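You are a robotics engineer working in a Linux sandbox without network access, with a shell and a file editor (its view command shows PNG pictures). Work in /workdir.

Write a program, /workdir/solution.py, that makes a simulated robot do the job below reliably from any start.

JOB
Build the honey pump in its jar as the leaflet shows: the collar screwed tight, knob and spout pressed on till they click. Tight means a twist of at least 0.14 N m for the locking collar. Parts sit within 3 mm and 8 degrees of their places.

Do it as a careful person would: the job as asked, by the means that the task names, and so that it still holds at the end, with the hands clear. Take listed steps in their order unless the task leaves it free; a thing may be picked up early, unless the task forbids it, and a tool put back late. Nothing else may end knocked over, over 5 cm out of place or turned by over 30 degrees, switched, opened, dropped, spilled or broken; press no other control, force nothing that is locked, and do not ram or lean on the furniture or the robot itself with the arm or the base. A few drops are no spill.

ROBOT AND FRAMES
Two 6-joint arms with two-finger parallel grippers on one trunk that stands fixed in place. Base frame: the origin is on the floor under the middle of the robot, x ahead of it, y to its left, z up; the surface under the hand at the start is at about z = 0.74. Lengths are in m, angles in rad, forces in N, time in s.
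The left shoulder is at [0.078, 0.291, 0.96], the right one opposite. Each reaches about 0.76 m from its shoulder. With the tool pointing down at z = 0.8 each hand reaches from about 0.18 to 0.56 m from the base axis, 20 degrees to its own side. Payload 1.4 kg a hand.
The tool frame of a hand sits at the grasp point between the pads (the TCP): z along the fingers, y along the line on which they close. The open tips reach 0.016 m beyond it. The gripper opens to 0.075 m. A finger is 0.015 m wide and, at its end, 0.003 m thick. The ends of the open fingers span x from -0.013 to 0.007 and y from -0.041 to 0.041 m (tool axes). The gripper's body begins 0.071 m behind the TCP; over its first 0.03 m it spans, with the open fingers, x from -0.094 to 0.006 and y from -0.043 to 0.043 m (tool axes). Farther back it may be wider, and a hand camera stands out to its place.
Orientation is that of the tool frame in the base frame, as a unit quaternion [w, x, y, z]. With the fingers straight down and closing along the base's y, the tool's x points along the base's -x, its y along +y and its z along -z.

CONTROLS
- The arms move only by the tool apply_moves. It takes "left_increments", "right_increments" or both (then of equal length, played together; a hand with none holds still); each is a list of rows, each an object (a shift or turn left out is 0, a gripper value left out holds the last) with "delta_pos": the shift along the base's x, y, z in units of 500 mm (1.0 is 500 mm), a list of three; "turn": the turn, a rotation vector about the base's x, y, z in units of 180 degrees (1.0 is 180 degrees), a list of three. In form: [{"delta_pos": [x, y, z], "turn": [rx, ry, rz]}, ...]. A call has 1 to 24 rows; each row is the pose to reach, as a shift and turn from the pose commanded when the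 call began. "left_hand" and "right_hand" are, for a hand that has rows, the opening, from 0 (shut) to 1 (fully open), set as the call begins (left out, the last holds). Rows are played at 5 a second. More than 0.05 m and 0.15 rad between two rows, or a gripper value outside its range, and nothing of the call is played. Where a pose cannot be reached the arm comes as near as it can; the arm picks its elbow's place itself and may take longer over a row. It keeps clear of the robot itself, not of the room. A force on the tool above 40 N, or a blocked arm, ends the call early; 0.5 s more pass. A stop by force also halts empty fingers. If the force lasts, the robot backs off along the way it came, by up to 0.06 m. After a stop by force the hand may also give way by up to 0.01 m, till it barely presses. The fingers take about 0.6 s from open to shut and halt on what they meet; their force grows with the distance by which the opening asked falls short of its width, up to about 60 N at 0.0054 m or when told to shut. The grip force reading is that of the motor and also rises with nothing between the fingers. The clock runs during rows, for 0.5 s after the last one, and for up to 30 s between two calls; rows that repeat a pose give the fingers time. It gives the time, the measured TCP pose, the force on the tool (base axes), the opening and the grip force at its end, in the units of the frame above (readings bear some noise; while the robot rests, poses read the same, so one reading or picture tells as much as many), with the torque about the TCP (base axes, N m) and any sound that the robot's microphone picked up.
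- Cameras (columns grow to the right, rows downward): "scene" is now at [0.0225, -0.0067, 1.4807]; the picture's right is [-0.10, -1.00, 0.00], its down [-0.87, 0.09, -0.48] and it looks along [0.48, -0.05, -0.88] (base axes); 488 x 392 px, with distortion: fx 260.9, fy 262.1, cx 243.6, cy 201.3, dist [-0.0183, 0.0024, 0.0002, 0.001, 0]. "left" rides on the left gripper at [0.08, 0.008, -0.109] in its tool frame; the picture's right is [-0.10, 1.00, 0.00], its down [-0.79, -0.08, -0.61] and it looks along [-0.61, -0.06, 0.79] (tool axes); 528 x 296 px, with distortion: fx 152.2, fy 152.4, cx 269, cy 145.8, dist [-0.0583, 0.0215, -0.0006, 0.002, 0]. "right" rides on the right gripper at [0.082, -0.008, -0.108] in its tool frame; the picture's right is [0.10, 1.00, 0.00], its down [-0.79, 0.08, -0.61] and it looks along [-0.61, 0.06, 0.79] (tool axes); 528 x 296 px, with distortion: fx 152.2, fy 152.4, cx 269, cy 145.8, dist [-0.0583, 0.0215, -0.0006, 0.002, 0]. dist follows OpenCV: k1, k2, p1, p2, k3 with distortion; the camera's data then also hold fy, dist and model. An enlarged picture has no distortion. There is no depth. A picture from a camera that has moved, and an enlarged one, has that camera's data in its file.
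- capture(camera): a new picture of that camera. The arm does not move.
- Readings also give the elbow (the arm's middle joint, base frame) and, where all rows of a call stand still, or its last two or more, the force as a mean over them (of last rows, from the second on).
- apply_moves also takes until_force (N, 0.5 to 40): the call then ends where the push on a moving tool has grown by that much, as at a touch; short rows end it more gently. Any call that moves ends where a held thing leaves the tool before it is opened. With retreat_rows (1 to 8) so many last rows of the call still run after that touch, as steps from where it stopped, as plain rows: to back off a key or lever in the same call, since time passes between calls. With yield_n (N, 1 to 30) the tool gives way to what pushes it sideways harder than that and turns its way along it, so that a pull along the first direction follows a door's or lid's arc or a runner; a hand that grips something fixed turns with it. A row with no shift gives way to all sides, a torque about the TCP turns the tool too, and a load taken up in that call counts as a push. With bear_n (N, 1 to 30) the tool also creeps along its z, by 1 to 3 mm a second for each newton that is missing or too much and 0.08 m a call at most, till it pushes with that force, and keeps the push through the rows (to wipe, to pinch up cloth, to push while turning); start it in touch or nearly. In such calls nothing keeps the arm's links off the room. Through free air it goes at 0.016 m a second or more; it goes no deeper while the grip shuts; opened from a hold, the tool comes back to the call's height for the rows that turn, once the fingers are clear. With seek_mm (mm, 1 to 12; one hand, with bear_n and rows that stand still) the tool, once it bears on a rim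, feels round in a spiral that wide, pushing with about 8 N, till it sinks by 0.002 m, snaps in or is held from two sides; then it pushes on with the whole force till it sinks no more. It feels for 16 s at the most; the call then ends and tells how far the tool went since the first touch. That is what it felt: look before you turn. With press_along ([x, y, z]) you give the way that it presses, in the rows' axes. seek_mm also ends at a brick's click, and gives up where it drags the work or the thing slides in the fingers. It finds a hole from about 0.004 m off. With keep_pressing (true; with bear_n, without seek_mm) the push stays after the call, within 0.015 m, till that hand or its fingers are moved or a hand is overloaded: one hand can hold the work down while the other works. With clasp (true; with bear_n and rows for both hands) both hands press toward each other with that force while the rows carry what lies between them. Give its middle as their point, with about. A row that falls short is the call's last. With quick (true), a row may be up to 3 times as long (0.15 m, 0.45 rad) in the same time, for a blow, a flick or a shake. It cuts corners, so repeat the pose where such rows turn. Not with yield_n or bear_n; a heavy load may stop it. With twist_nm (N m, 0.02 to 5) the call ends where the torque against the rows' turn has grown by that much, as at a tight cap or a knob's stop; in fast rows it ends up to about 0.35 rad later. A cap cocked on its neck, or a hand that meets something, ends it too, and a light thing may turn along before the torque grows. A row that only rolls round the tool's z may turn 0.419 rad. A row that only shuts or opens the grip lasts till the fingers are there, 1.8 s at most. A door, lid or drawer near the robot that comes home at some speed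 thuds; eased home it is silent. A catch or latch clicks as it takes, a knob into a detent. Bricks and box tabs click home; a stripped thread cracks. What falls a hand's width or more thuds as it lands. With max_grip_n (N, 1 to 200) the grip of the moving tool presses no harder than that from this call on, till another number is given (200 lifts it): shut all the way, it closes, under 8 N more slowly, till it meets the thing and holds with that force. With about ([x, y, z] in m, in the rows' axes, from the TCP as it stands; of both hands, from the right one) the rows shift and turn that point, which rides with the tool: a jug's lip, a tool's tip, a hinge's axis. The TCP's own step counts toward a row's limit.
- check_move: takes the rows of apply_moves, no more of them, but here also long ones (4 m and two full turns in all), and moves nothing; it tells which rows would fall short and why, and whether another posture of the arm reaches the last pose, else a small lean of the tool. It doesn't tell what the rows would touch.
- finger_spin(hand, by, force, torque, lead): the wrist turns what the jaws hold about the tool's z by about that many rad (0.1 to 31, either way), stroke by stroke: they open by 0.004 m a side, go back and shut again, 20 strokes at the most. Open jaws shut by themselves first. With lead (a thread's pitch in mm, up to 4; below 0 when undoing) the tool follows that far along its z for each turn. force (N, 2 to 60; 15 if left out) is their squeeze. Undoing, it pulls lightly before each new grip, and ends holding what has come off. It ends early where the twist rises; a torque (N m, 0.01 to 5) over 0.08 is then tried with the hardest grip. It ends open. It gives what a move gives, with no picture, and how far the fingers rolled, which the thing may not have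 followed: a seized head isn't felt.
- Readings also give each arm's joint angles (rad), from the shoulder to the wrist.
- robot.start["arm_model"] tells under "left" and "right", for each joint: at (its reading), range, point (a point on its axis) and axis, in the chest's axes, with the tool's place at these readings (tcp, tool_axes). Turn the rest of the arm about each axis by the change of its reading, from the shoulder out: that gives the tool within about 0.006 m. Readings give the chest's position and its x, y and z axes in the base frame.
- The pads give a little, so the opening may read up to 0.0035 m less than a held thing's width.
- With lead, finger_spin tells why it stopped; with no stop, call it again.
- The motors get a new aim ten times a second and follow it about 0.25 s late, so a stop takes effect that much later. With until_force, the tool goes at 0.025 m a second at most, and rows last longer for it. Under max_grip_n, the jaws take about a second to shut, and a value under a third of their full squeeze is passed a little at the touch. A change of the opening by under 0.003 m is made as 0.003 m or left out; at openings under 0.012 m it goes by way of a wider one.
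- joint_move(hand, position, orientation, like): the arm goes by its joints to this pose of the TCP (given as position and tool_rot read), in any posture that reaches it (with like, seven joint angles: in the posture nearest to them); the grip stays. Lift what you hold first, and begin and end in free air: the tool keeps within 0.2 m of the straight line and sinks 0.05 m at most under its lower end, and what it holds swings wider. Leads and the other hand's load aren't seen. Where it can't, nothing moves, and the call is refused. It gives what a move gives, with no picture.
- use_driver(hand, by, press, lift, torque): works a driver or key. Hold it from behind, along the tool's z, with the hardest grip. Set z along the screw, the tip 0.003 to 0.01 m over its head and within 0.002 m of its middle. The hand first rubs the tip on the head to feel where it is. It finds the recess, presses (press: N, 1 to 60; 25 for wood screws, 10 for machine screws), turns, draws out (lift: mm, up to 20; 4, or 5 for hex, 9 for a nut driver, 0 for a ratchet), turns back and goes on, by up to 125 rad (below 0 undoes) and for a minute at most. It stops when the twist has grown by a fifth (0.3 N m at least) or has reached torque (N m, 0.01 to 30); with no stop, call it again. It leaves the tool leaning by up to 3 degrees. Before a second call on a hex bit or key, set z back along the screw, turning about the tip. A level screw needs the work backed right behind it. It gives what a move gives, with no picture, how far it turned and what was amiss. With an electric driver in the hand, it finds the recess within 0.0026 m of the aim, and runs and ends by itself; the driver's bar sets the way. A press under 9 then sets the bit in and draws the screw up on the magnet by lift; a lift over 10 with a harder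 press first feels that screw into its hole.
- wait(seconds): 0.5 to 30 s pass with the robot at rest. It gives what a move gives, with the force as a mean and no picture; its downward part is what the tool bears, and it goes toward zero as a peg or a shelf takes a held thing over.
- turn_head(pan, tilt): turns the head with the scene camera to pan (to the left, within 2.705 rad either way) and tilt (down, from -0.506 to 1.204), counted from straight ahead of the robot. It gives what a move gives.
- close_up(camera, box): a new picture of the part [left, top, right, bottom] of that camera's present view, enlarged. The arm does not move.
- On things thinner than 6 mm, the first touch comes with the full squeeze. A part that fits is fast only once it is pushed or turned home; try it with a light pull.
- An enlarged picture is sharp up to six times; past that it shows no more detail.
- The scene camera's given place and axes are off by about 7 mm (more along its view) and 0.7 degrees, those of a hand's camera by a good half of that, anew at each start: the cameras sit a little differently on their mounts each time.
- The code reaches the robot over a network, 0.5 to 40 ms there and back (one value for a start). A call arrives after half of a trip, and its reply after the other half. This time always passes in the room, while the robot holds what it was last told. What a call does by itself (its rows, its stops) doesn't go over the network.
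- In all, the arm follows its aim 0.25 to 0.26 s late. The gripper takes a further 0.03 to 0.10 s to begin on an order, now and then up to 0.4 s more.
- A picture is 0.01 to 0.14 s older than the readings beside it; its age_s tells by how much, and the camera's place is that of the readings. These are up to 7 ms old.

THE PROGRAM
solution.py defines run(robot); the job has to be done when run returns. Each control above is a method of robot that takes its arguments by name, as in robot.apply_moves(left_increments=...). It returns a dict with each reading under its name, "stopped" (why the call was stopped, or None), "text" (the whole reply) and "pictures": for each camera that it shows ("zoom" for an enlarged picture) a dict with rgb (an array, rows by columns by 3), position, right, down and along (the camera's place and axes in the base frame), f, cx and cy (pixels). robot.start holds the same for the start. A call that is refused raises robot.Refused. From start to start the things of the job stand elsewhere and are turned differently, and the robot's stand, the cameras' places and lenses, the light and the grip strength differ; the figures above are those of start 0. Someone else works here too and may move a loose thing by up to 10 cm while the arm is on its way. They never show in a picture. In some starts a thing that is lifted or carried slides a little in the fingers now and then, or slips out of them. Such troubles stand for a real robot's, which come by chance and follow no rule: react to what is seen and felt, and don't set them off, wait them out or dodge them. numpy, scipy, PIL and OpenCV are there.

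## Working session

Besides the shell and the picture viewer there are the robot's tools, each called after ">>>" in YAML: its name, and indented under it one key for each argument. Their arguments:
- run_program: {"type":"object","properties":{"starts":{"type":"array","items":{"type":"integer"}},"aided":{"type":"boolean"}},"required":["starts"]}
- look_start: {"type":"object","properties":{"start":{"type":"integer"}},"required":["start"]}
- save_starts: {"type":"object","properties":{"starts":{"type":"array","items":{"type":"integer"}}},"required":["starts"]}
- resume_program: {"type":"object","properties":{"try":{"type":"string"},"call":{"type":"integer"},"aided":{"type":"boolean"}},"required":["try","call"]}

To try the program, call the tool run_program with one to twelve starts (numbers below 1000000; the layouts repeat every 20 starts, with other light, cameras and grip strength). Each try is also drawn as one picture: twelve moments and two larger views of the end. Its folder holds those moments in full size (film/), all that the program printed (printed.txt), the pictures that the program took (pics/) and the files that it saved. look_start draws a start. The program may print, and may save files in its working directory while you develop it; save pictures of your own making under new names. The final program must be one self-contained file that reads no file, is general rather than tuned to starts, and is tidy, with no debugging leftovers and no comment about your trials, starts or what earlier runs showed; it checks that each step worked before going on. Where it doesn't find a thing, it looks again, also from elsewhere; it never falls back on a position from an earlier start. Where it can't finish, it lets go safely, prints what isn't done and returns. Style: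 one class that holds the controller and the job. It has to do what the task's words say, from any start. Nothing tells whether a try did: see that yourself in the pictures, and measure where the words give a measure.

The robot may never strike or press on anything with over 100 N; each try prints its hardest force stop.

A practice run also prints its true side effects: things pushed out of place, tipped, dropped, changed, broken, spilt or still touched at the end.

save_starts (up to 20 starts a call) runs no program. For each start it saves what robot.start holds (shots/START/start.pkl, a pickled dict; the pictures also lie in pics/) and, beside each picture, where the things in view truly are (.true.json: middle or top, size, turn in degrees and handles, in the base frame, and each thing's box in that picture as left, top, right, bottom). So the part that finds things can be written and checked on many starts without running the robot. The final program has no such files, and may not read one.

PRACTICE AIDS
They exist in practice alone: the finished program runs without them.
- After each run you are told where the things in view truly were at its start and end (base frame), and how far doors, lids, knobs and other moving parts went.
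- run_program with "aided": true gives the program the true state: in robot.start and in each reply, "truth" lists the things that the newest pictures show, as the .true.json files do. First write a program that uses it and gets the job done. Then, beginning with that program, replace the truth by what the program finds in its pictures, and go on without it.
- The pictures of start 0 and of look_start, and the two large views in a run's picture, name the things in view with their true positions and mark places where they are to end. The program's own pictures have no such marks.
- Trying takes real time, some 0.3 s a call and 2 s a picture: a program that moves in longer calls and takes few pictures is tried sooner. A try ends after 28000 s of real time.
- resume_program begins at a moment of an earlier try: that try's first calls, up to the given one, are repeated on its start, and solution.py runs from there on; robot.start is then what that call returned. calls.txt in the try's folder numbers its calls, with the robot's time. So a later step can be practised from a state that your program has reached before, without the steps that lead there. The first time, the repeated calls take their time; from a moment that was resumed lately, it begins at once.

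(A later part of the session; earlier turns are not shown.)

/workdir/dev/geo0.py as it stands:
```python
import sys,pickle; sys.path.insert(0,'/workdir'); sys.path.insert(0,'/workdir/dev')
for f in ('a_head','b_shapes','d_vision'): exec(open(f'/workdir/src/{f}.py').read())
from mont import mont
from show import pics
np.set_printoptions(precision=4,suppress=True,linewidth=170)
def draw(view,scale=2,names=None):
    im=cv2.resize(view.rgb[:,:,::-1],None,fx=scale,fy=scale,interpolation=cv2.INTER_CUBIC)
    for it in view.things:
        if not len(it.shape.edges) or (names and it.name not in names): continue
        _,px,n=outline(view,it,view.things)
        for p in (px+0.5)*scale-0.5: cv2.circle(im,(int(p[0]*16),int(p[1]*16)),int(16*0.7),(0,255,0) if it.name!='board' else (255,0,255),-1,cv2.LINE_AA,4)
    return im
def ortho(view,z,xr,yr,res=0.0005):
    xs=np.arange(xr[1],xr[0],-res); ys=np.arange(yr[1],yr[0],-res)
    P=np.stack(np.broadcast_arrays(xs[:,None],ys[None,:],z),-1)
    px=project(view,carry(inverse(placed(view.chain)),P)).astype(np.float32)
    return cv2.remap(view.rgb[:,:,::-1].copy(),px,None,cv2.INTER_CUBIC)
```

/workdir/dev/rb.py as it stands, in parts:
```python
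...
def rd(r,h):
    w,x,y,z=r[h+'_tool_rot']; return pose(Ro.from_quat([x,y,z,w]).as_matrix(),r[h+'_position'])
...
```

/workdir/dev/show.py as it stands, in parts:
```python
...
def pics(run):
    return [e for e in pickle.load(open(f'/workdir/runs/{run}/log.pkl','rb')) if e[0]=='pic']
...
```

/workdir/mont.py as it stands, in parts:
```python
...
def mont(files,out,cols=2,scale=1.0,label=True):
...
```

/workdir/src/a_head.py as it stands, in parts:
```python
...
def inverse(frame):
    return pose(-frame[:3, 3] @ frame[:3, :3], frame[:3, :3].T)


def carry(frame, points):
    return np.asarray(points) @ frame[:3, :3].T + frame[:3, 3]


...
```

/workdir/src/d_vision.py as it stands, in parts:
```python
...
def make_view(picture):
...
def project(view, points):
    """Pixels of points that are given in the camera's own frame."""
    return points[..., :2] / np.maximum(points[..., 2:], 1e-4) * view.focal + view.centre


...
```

```bash
cd /workdir && cat dev/show.py mont.py dev/t7.py dev/t6.py dev/t2.py && ls runs/011_start1 runs/011_start1/film | head -40 && python3 - <<'E'
import pickle
L=pickle.load(open('runs/011_start1/log.pkl','rb'))
k=0
for e in L:
    if e[0]=='pic': print(k,e[1],e[2],e[3]['rgb'].shape,round(e[3]['f'],1),e[4]['left_width'],e[4]['right_width']); k+=1
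E
```

```text
import sys,pickle,cv2; sys.path.insert(0,'/workdir')
from mont import mont
def pics(run):
    return [e for e in pickle.load(open(f'/workdir/runs/{run}/log.pkl','rb')) if e[0]=='pic']
if __name__=='__main__':
    P=pics(sys.argv[1]); tags=sys.argv[5].split(','); ims=[]
    for i,e in enumerate(P):
        if (e[2] in tags and e[1]!='scene') or str(i) in tags:
            im=e[3]['rgb'][:,:,::-1].copy(); cv2.putText(im,f'{i} {e[1]}',(3,14),0,0.45,(0,255,255),1); ims.append(im)
    mont(ims,sys.argv[2],int(sys.argv[3]),float(sys.argv[4]))
import sys,cv2,numpy as np
def mont(files,out,cols=2,scale=1.0,label=True):
    ims=[cv2.imread(f) if isinstance(f,str) else f for f in files]
    ims=[cv2.resize(i,None,fx=scale,fy=scale,interpolation=cv2.INTER_CUBIC if scale>1 else cv2.INTER_AREA) for i in ims]
    h=max(i.shape[0] for i in ims); w=max(i.shape[1] for i in ims)
    rows=(len(ims)+cols-1)//cols
    M=np.zeros((rows*h,cols*w,3),np.uint8)
    for k,i in enumerate(ims):
        r,c=divmod(k,cols); M[r*h:r*h+i.shape[0],c*w:c*w+i.shape[1]]=i
        if label and isinstance(files[k],str): cv2.putText(M,files[k].split('/')[-1][:-4],(c*w+3,r*h+14),0,0.45,(0,255,255),1)
    cv2.imwrite(out,M)
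if __name__=='__main__':
    mont(sys.argv[4:],sys.argv[1],int(sys.argv[2]),float(sys.argv[3]))
__name__='x'
exec(open('/workdir/dev/t6.py').read())
def chainT(h,q,E):
    L=[pose([0.06,0.3*rb.SIDE[h],0.96]),pose([0.02,0,0]),pose([0,0,0.264],rot([0,-np.pi/2,0])),pose([0.245,0,0.06]),pose([0.074,0,0]),pose()]
    T=np.eye(4)
    for j in range(6): T=twisted(T@L[j],E[j])@spin(AX[j]*q[j])
    return twisted(T@pose([0.1663,0,-0.044],rot([0,np.pi/2,0])),E[6])
for h in('left','right'):
    ss=[s for s in shots if s.hand==h]
    for s in ss: s.q=rb.ik(h,s.T)
    Q=np.array([s.q for s in ss]); Tq=np.array([tau(h,s.q) for s in ss]); dirs=np.tanh(np.diff(Q,axis=0,prepend=Q[:1])/.03)
    for name,(sb,sl,sc,sg,sd) in dict(base=(1,0,0,0,0),base_c=(1,0,1,0,0),base_cg=(1,0,1,1,0),base_cgd=(1,0,1,1,1),all=(1,1,1,1,1)).items():
        sig=np.zeros((7,6)); sig[0]=np.array([.005]*3+[.01]*3)*sb; sig[1:6]=np.array([.002]*3+[.005]*3)*sl; sig[6]=[.004]*3+[.007]*3
        def res(x):
            r=[]
            for s,t,dd in zip(ss,Tq,dirs):
                d=twist(chainT(h,s.q+.03*x[:6]+.01*sc*x[6:12]*t+.01*sg*x[12:18]*np.tanh(t/.05)+.01*sd*x[18:24]*dd,x[24:].reshape(7,6)*sig),s.H.pose); r+=list(d[:3]/.0005)+list(d[3:]/.002)
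            return np.r_[r,x]
        o=least_squares(res,np.zeros(66),max_nfev=6); x=o.x; r=o.fun[:-66].reshape(-1,6)
        print(h,name,(r.std(0)*[.5,.5,.5,.1146,.1146,.1146]).round(2))
        if name in('base_cgd',):
            print((x[:24].reshape(4,6)*[[.03],[.01],[.01],[.01]]/DEG).round(2)); print((x[24:].reshape(7,6)*sig*[1e3,1e3,1e3,57.3,57.3,57.3]).round(2)[[0,6]])
exec(open('/workdir/dev/geo0.py').read())
import rb
from scipy.optimize import least_squares
V,shots,N,S,D=pickle.load(open('/tmp/t3.pkl','rb'))
def frames(h,q):
    L=[pose([0.06,0.3*rb.SIDE[h],0.96],rot([0,0,q[0]])),pose([0.02,0,0],rot([0,q[1],0])),pose([0,0,0.264],rot([0,q[2]-np.pi/2,0])),pose([0.245,0,0.06],rot([0,q[3],0])),pose([0.074,0,0],rot([0,0,q[4]])),pose([0,0,0],rot([q[5],0,0]))]
    out=[];T=np.eye(4)
    for l in L: T=T@l; out.append(T)
    return out
AX=[Z,Y,Y,Y,Z,X]
MASS=[(1,[0,0,.13],1.4),(2,[.13,0,.05],1.0),(3,[.06,0,.02],.45),(4,[.03,0,0],.4),(5,[.075,0,0.0],.6)]
def tau(h,q):
    F=frames(h,q); t=np.zeros(6)
    for k,c,m in MASS:
        p=carry(F[k],c)
        for j in range(k+1): t[j]+=(F[j][:3,:3]@AX[j])@np.cross(p-F[j][:3,3],[0,0,-9.81*m])
    return t
if __name__=='__main__':
  for h in('left','right'):
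    ss=[s for s in shots if s.hand==h]; prev=None
    for s in ss:
        s.q=rb.ik(h,s.T); qt=rb.ik(h,s.H.pose)
        print(h,s.q.round(2),'tau',tau(h,s.q)[1:].round(2),'dq',((qt-s.q)/DEG).round(2) if qt is not None else None,np.sign(s.q-prev).astype(int) if prev is not None else ''); prev=s.q
    Tq=np.array([tau(h,s.q) for s in ss])
    def res(x):
        r=[]
        for s,t in zip(ss,Tq):
            d=twist(twisted(rb.fk(h,s.q+x[:6]+x[6:12]*t+x[12:18]*np.tanh(t/.05)),x[18:24]),s.H.pose); r+=list(d[:3]/.001)+list(d[3:]/.005)
        return np.r_[r,x[:6]/.03,x[6:12]/.01,x[12:18]/.01,x[18:21]/.004,x[21:24]/.007]
    o=least_squares(res,np.zeros(24)); x=o.x
    print((x[:18].reshape(3,6)/DEG).round(2),x[18:21]*1000,x[21:]/DEG); r=o.fun[:-24].reshape(-1,6); print(r.std(0)*[1,1,1,.286,.286,.286])
exec(open('/workdir/dev/geo0.py').read()); exec(open('/workdir/dev/models0.py').read())
import rb,time
P=pics('010_start1')
K=pose([0.565,-0.085,0.754])
def up(p,yaw): return pose(p,rot([0,0,yaw*DEG]))
N=dict(board=node(K),jar=node(K,.001,.3*DEG),body=node(up([.669,.083,.754],71+90),.001,1*DEG),plunger=node(up([.496,.197,.74],0),.001,.2*DEG),
 lid=node(up([.547,-.312,.754],183),.001,.5*DEG),collar=node(up([.45,-.331,.754],0),.001,.2*DEG),ring=node(up([.381,-.305,.74],0),.001,.2*DEG),spring=node(up([.477,.053,.754],0),.001,.2*DEG))
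things=[thing(k,make(k,**D[k]),N[k]) for k in N]+[thing('ball',make('ball'),node(K@pose([-.125,y,.014]))) for y in(.115,.205)]
S=node(make_view(P[0][3]).told,0.007,0.7*DEG)
V=[];shots=[]
for i,e in enumerate(P):
    v=make_view(e[3]); v.i=i; v.tag=e[2]; v.cam=e[1]; v.things=list(things); V.append(v)
    if e[1]=='scene': v.chain=(S,); continue
    if e[2]=='full':
        T=rb.rd(e[4],e[1]); H=node(T,.01,4*DEG); M=node(inverse(T)@v.told); shots.append(Record(H=H,M=M,views=[],hand=e[1],q=rb.canon(e[1],e[4][e[1]+'_joint angles']),T=T))
    v.chain=(H,M); v.things+=hand_things(H,.075); shots[-1].views.append(v)
fit(V[1:4],[S],(0.012,0.008,0.004,0.002,0.001,0,0),names=('board','jar','ball'))
G=np.array([pose([0,0,-.17])@spin(np.array(a)*DEG)@pose([0,0,.17]) for a in itertools.product(np.arange(-7,7.1,.7),np.arange(-7,7.1,.7),np.arange(-6,6.1,2))])
G=np.array([spin(np.array(a)*DEG) for a in itertools.product(np.arange(-8,8.1,.8),np.arange(-8,8.1,.8),np.arange(-6,6.1,2))])
G=pose([0,0,-.08])@G@pose([0,0,.08])
for s in shots:
    t=time.time(); v=s.views[0]; T=s.T
    sc=try_motions(v,T@np.linalg.inv(G)@inverse(T),2.5,('board','jar','lid'))
    best=[]
    for k in np.argsort(-sc)[:3]:
        s.H.pose=T@G[k]; fit([v],[s.H],(.008,.005,.003,.002,0),names=('board','jar','lid','ball','collar'))
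        best.append((agreement([v],'board')[0]+agreement([v],'jar')[0],s.H.pose))
    b=max(best,key=lambda b:b[0]); s.H.pose=b[1]; s.score=b[0]
    d=twist(T,s.H.pose); print(v.i,s.hand,s.views[1].tag,'%.2f'%b[0],(d[:3]*1000).round(1),(d[3:]/DEG).round(1),'%.1f'%(time.time()-t))
pickle.dump((V,shots,N,S,things),open('/tmp/t2.pkl','wb'))
runs/011_start1:
calls.txt
film
film.png
log.pkl
pics
printed.txt
solution.py

runs/011_start1/film:
00_0s.png
01_9s.png
02_21s.png
03_27s.png
04_42s.png
05_50s.png
06_53s.png
07_64s.png
08_75s.png
09_81s.png
10_92s.png
11_99s.png
0 scene full (392, 488, 3) 253.9 0.0751 0.0751
1 scene board (392, 488, 3) 1235.6 0.0751 0.0751
2 scene board (392, 488, 3) 1231.3 0.0751 0.0751
3 scene board (392, 488, 3) 1209.1 0.0751 0.0751
4 left full (296, 528, 3) 152.2 0.0751 0.0751
5 left fingers (296, 528, 3) 489.6 0.0751 0.0751
6 left full (296, 528, 3) 152.2 0.05 0.0751
7 left fingers (296, 528, 3) 489.6 0.05 0.0751
8 left full (296, 528, 3) 152.2 0.025 0.0751
9 left fingers (296, 528, 3) 489.6 0.025 0.0751
10 left full (296, 528, 3) 152.2 0.0101 0.0751
11 left fingers (296, 528, 3) 489.6 0.0101 0.0751
12 left full (296, 528, 3) 152.2 0.0 0.0751
13 left fingers (296, 528, 3) 489.6 0.0 0.0751
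14 right full (296, 528, 3) 152.2 0.0747 0.0751
15 right fingers (296, 528, 3) 489.6 0.0747 0.0751
16 right full (296, 528, 3) 152.2 0.0747 0.05
17 right fingers (296, 528, 3) 489.6 0.0747 0.05
18 right full (296, 528, 3) 152.2 0.0747 0.025
19 right fingers (296, 528, 3) 489.6 0.0747 0.025
20 right full (296, 528, 3) 152.2 0.0747 0.0101
21 right fingers (296, 528, 3) 489.6 0.0747 0.0101
22 right full (296, 528, 3) 152.2 0.0747 0.0
23 right fingers (296, 528, 3) 489.6 0.0747 0.0
24 left full (296, 528, 3) 152.2 0.0747 0.0747
25 scene full (392, 488, 3) 253.9 0.0747 0.0747
26 scene grip (392, 488, 3) 1509.1 0.0747 0.0747
27 scene grip (392, 488, 3) 762.9 0.0747 0.0747
28 left full (296, 528, 3) 152.2 0.0747 0.0747
29 scene full (392, 488, 3) 253.9 0.0747 0.0747
30 scene grip (392, 488, 3) 1509.1 0.0747 0.0747
31 scene grip (392, 488, 3) 762.9 0.0747 0.0747
32 left full (296, 528, 3) 152.2 0.0747 0.0747
33 scene full (392, 488, 3) 253.9 0.0747 0.0747
34 scene grip (392, 488, 3) 1509.1 0.0747 0.0747
35 scene grip (392, 488, 3) 740.3 0.0747 0.0747
36 left full (296, 528, 3) 152.2 0.0747 0.0747
37 scene full (392, 488, 3) 253.9 0.0747 0.0747
38 scene grip (392, 488, 3) 1504.2 0.0747 0.0747
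39 scene grip (392, 488, 3) 742.2 0.0747 0.0747
40 right full (296, 528, 3) 152.2 0.0747 0.0747
41 right grip (296, 528, 3) 570.6 0.0747 0.0747
```

View /workdir/start0/pics/000_scene.png

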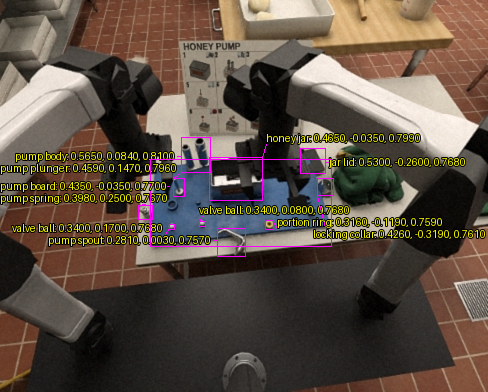

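```bash
cd /workdir && python3 dev/show.py 011_start1 /tmp/a.png 3 1.0 4,5,7,9,11,13,14,15,21 && python3 dev/show.py 011_start1 /tmp/b.png 4 0.9 26,27,30,31,34,35,38,39,40,41,1,2
```

```text
(no output)
```

View /tmp/a.png

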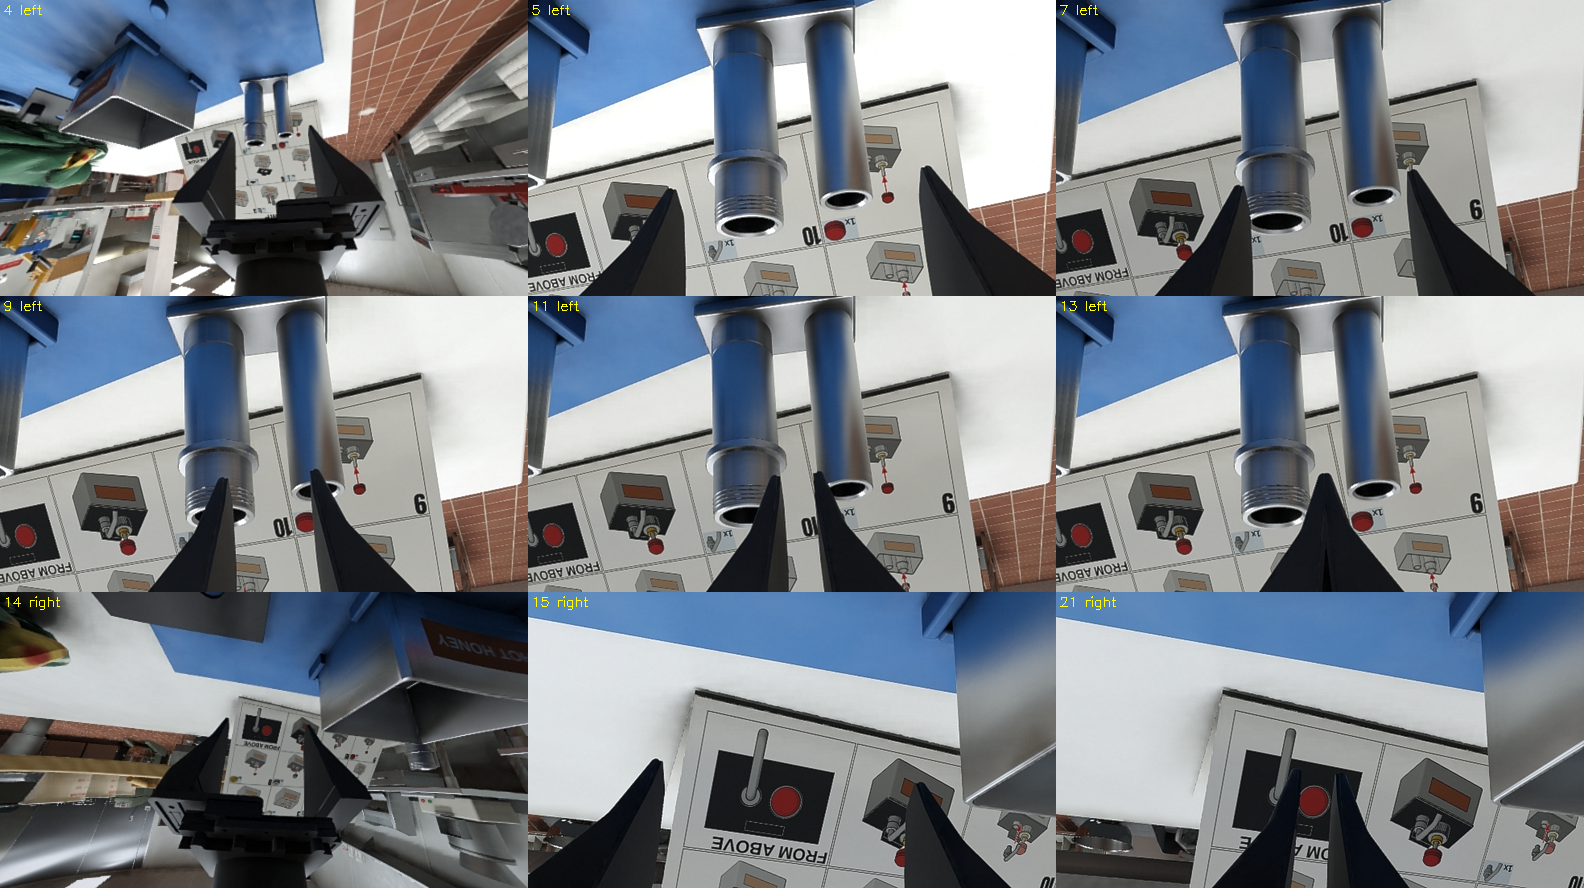

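View /tmp/b.png

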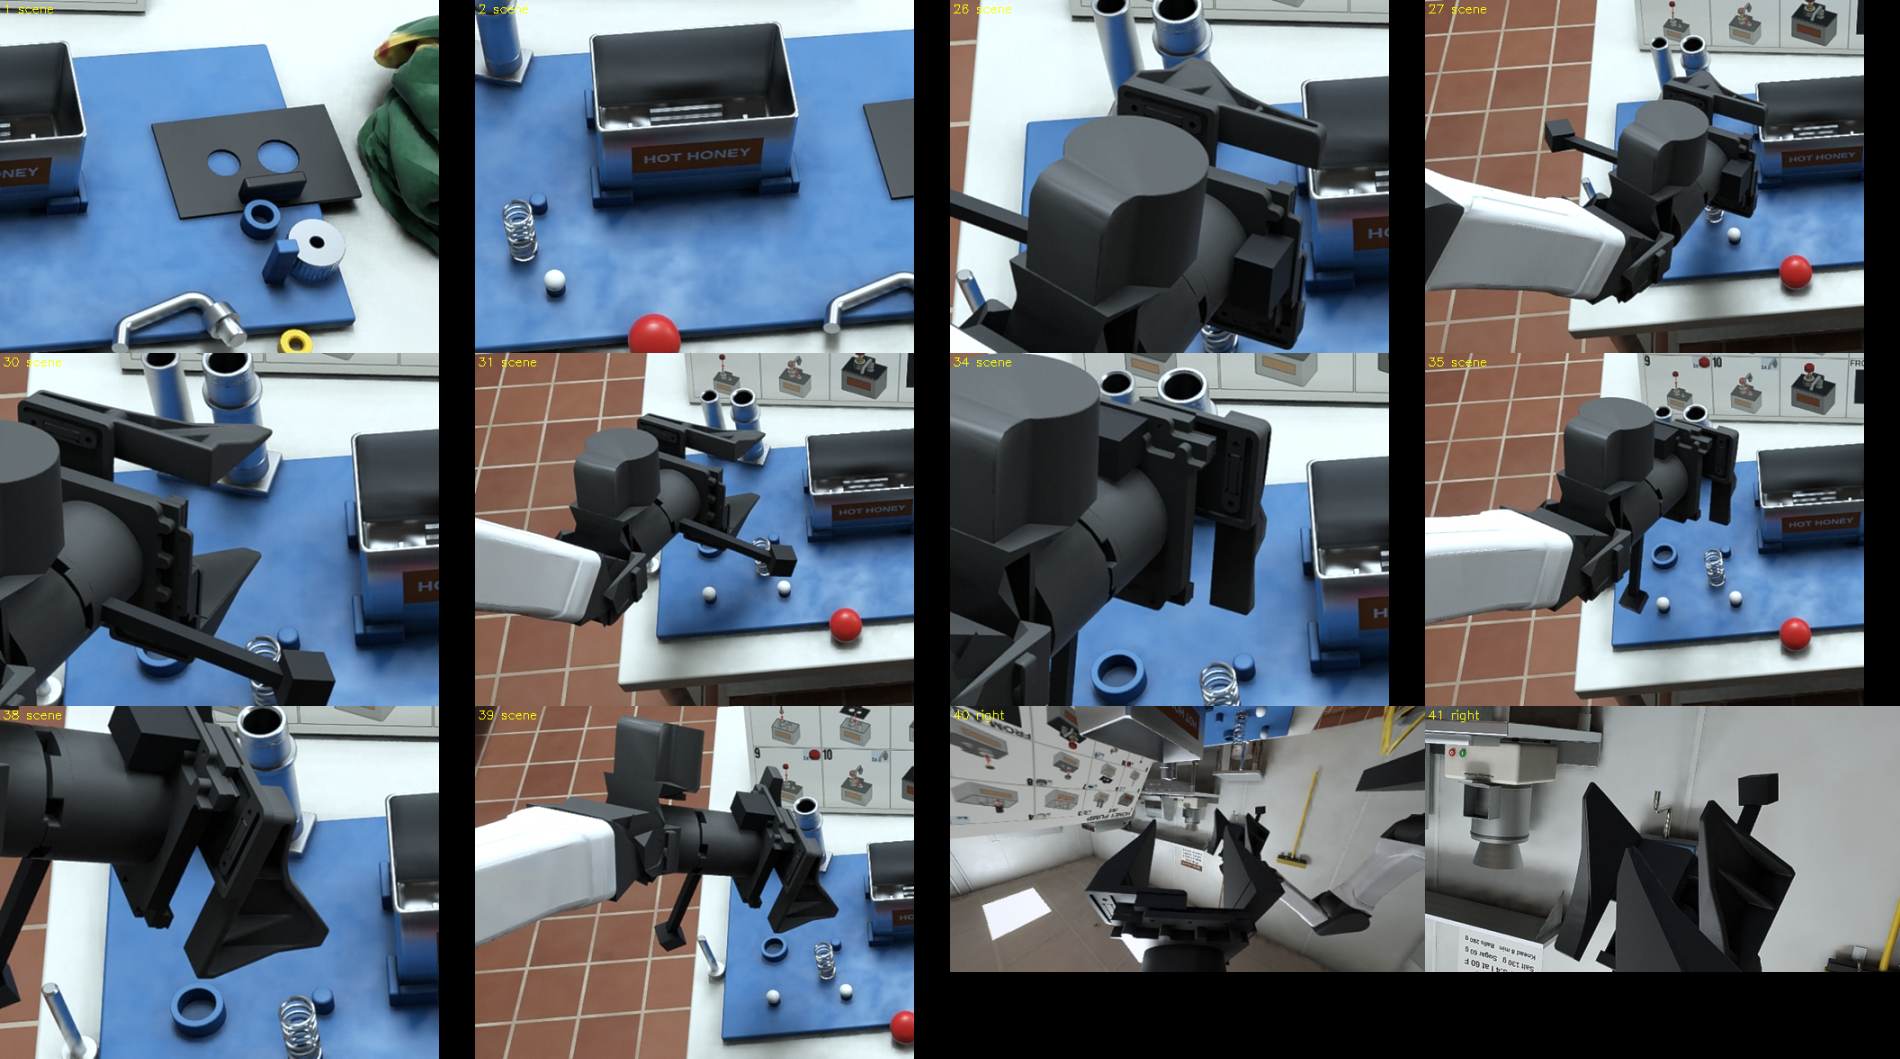

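```bash
cd /workdir && cat > /tmp/v.py <<'E'
exec(open('/workdir/dev/geo0.py').read())
P=pics('011_start1')
def br(i,s=2,box=None,g=0.5):
    im=P[i][3]['rgb'][:,:,::-1]
    if box: im=im[box[1]:box[3],box[0]:box[2]]
    return cv2.resize((255*(im/255.)**g).astype(np.uint8),None,fx=s,fy=s,interpolation=cv2.INTER_CUBIC)
mont([br(15,2),br(4,4,(140,110,404,258)),br(41,2),br(38,2,(0,50,488,346))],'/tmp/a.png',2,0.9)
E
python3 /tmp/v.py; cat runs/011_start1/printed.txt | tail -30; tail -5 runs/011_start1/calls.txt | cut -c1-400
```

```text
0 0.796 [0.6007, 0.0969, 0.8069] [0.7, 0.4, 0.2] [-0.01, 0.02, -0.03] [ 0.005  0.016  0.009 -0.014 -0.     0.002]
1 0.792 [0.5999, 0.0974, 0.802] [0.0, -0.2, 0.4] [0.01, 0.01, 0.01] [ 0.005  0.017  0.005 -0.017 -0.     0.002]
2 0.788 [0.6003, 0.0973, 0.7976] [0.0, -0.4, 0.6] [0.02, 0.03, 0.0] [ 0.005  0.013  0.011 -0.019 -0.     0.002]
3 0.784 [0.6013, 0.0972, 0.7955] [0.5, 0.2, -0.1] [0.01, 0.01, -0.02] [ 0.005  0.017  0.008 -0.016 -0.     0.002]
4 0.78 [0.6013, 0.0972, 0.7911] [0.0, 0.3, -0.2] [-0.02, -0.03, 0.04] [ 0.005  0.017  0.008 -0.014 -0.     0.002]
5 0.776 [0.6015, 0.0971, 0.7873] [0.5, -0.3, 0.1] [0.02, 0.03, 0.02] [ 0.005  0.018  0.01  -0.016 -0.     0.002]
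6 0.772 [0.6017, 0.0972, 0.7831] [-0.6, 0.3, 1.5] [-0.03, -0.04, -0.01] [ 0.005  0.016  0.011 -0.017 -0.     0.002]
7 0.768 [0.6033, 0.0965, 0.783] [-0.4, 0.3, 2.1] [0.0, -0.09, -0.01] [ 0.005  0.02   0.014 -0.015 -0.     0.002]
8 0.764 [0.6068, 0.096, 0.7825] [-0.5, -1.1, 3.2] [-0.05, -0.13, -0.04] [ 0.003  0.026  0.015 -0.008 -0.     0.002]
9 0.76 [0.6092, 0.0953, 0.7822] [-0.8, -0.2, 2.0] [-0.09, -0.15, 0.0] [ 0.003  0.031  0.015  0.    -0.     0.002]
10 0.756 [0.6123, 0.0941, 0.782] [-1.2, 0.6, 3.4] [-0.14, -0.18, -0.02] [ 0.003  0.035  0.017  0.007 -0.     0.002]
11 0.752 [0.6154, 0.0936, 0.7815] [-0.6, -0.3, 4.2] [-0.14, -0.17, 0.03] [ 0.001  0.039  0.019  0.016 -0.     0.002]
12 0.748 [0.6168, 0.0935, 0.7761] [0.0, -0.1, 5.7] [-0.02, -0.02, -0.02] [ 0.001  0.035  0.021  0.022 -0.     0.002]
13 0.744 [0.6169, 0.0937, 0.7758] [-0.2, 0.4, 5.5] [0.01, 0.05, 0.05] [ 0.001  0.042  0.02   0.015 -0.     0.002]
14 0.74 [0.6167, 0.0936, 0.7756] [-3.0, 0.7, 6.6] [-0.01, 0.01, -0.01] [ 0.001  0.05   0.021  0.006 -0.     0.002]
15 0.736 [0.6167, 0.0936, 0.7753] [-4.8, 1.7, 8.1] [-0.05, 0.02, 0.03] [ 0.001  0.057  0.022 -0.003 -0.     0.002]
16 0.732 [0.6172, 0.094, 0.7743] [-6.7, 1.5, 10.7] [-0.02, 0.05, 0.03] [-0.001  0.065  0.024 -0.012 -0.     0.002]
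17 0.728 [0.6169, 0.0936, 0.7746] [-5.1, 1.1, 11.4] [0.0, 0.07, 0.02] [ 0.001  0.071  0.024 -0.018 -0.     0.002]
18 0.724 [0.6168, 0.0936, 0.7741] [-7.5, 1.4, 11.8] [-0.01, 0.06, 0.02] [ 0.001  0.08   0.022 -0.026 -0.     0.002]
19 0.72 [0.617, 0.0933, 0.7738] [-7.7, 2.7, 14.1] [0.01, 0.09, 0.03] [ 0.001  0.086  0.03  -0.042 -0.     0.002]
20 0.728 [0.617, 0.0933, 0.7746] [-4.8, 3.2, 10.1] [0.0, 0.05, 0.01] [ 0.001  0.068  0.032 -0.027 -0.     0.002]
21 0.736 [0.6171, 0.0932, 0.7753] [-4.4, 0.9, 9.7] [-0.05, 0.02, 0.01] [ 0.001  0.053  0.032 -0.012 -0.     0.002]
22 0.744 [0.6171, 0.0932, 0.7757] [-1.4, 0.4, 7.6] [-0.03, 0.03, 0.0] [ 0.001  0.036  0.032  0.005 -0.     0.002]
23 0.752 [0.6172, 0.0934, 0.7764] [-0.1, -0.9, 5.0] [-0.03, 0.02, 0.0] [ 0.001  0.023  0.029  0.023 -0.     0.002]
24 0.76 [0.6169, 0.0927, 0.777] [2.7, -1.5, 2.1] [0.0, 0.0, 0.02] [ 0.003  0.01   0.025  0.04  -0.     0.002]
25 0.768 [0.6168, 0.0928, 0.7775] [2.6, -1.0, 1.9] [0.01, -0.03, -0.03] [ 0.003 -0.004  0.019  0.058 -0.     0.002]
91 94.4 s apply_moves
92 95.5 s apply_moves
93 96.7 s apply_moves
94 97.8 s apply_moves
95 99.4 s apply_moves
```

View /tmp/a.png

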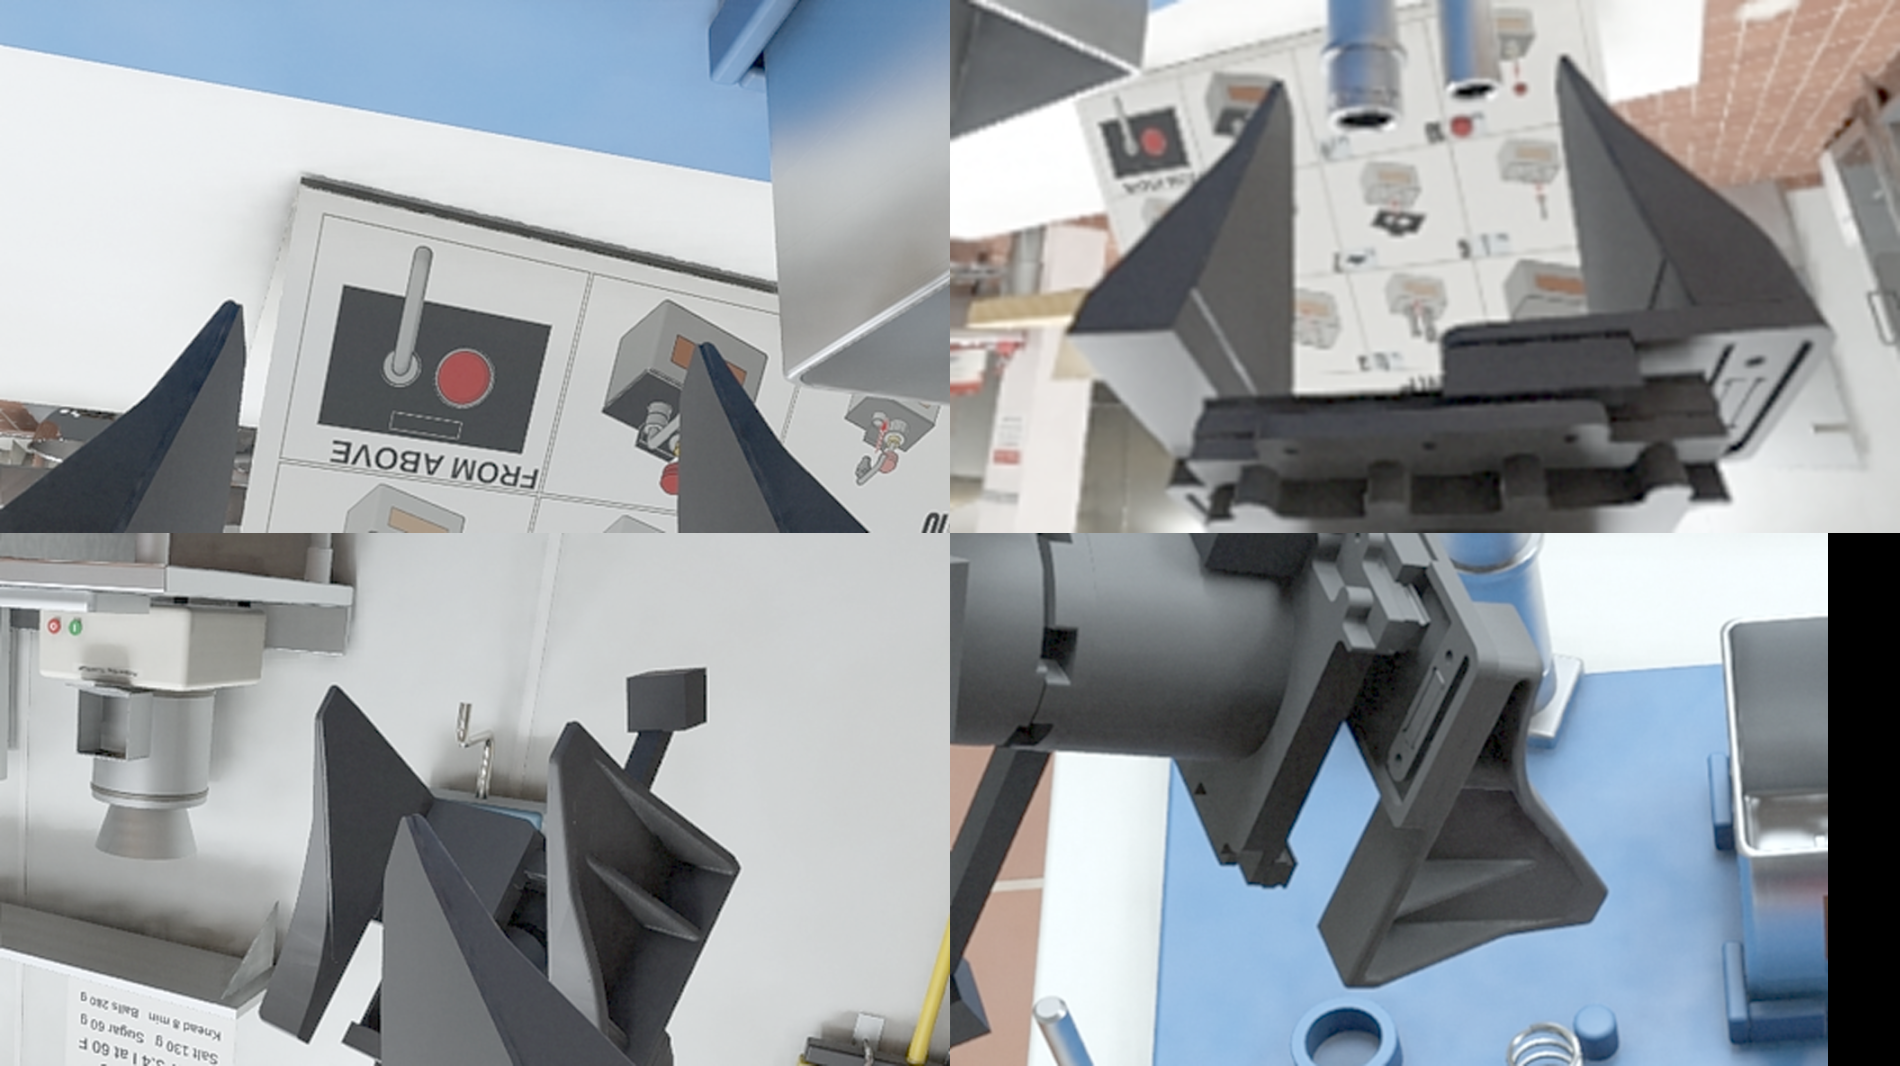

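```bash
cd /workdir && cat > /tmp/v.py <<'E'
exec(open('/workdir/dev/geo0.py').read())
import rb
P=pics('011_start1')
def rect(i,s,w=None,res=.0002):
    e=P[i]; v=make_view(e[3]); h=e[1]; M=inverse(rb.rd(e[4],h))@v.told
    w=e[4][h+'_width']/2
    xs=np.arange(-.06,.06,res); zs=np.arange(.03,-.08,-res)
    Q=np.stack(np.broadcast_arrays(xs[None,:],s*w,zs[:,None]),-1)
    px=project(v,carry(inverse(M),Q)).astype(np.float32)
    im=cv2.remap(v.rgb[:,:,::-1].copy(),px,None,cv2.INTER_CUBIC); im=(255*(im/255.)**.5).astype(np.uint8)
    for x in np.arange(-.06,.061,.01): cv2.line(im,(int((x+.06)/res),0),(int((x+.06)/res),2000),(0,255,255) if abs(x)<1e-6 else (0,160,0),1)
    for z in np.arange(-.08,.031,.01): cv2.line(im,(0,int((.03-z)/res)),(2000,int((.03-z)/res)),(0,255,255) if abs(z)<1e-6 else (0,160,0),1)
    print(h,M[:3,3])
    return im
mont([rect(4,1),rect(4,-1),rect(5,1),rect(14,1),rect(14,-1),rect(15,-1)],'/tmp/a.png',3,1)
E
python3 /tmp/v.py
```

```text
left [ 0.081   0.0085 -0.1099]
left [ 0.081   0.0085 -0.1099]
left [ 0.081   0.0085 -0.1099]
right [ 0.0811 -0.008  -0.1085]
right [ 0.0811 -0.008  -0.1085]
right [ 0.0811 -0.008  -0.1085]
```

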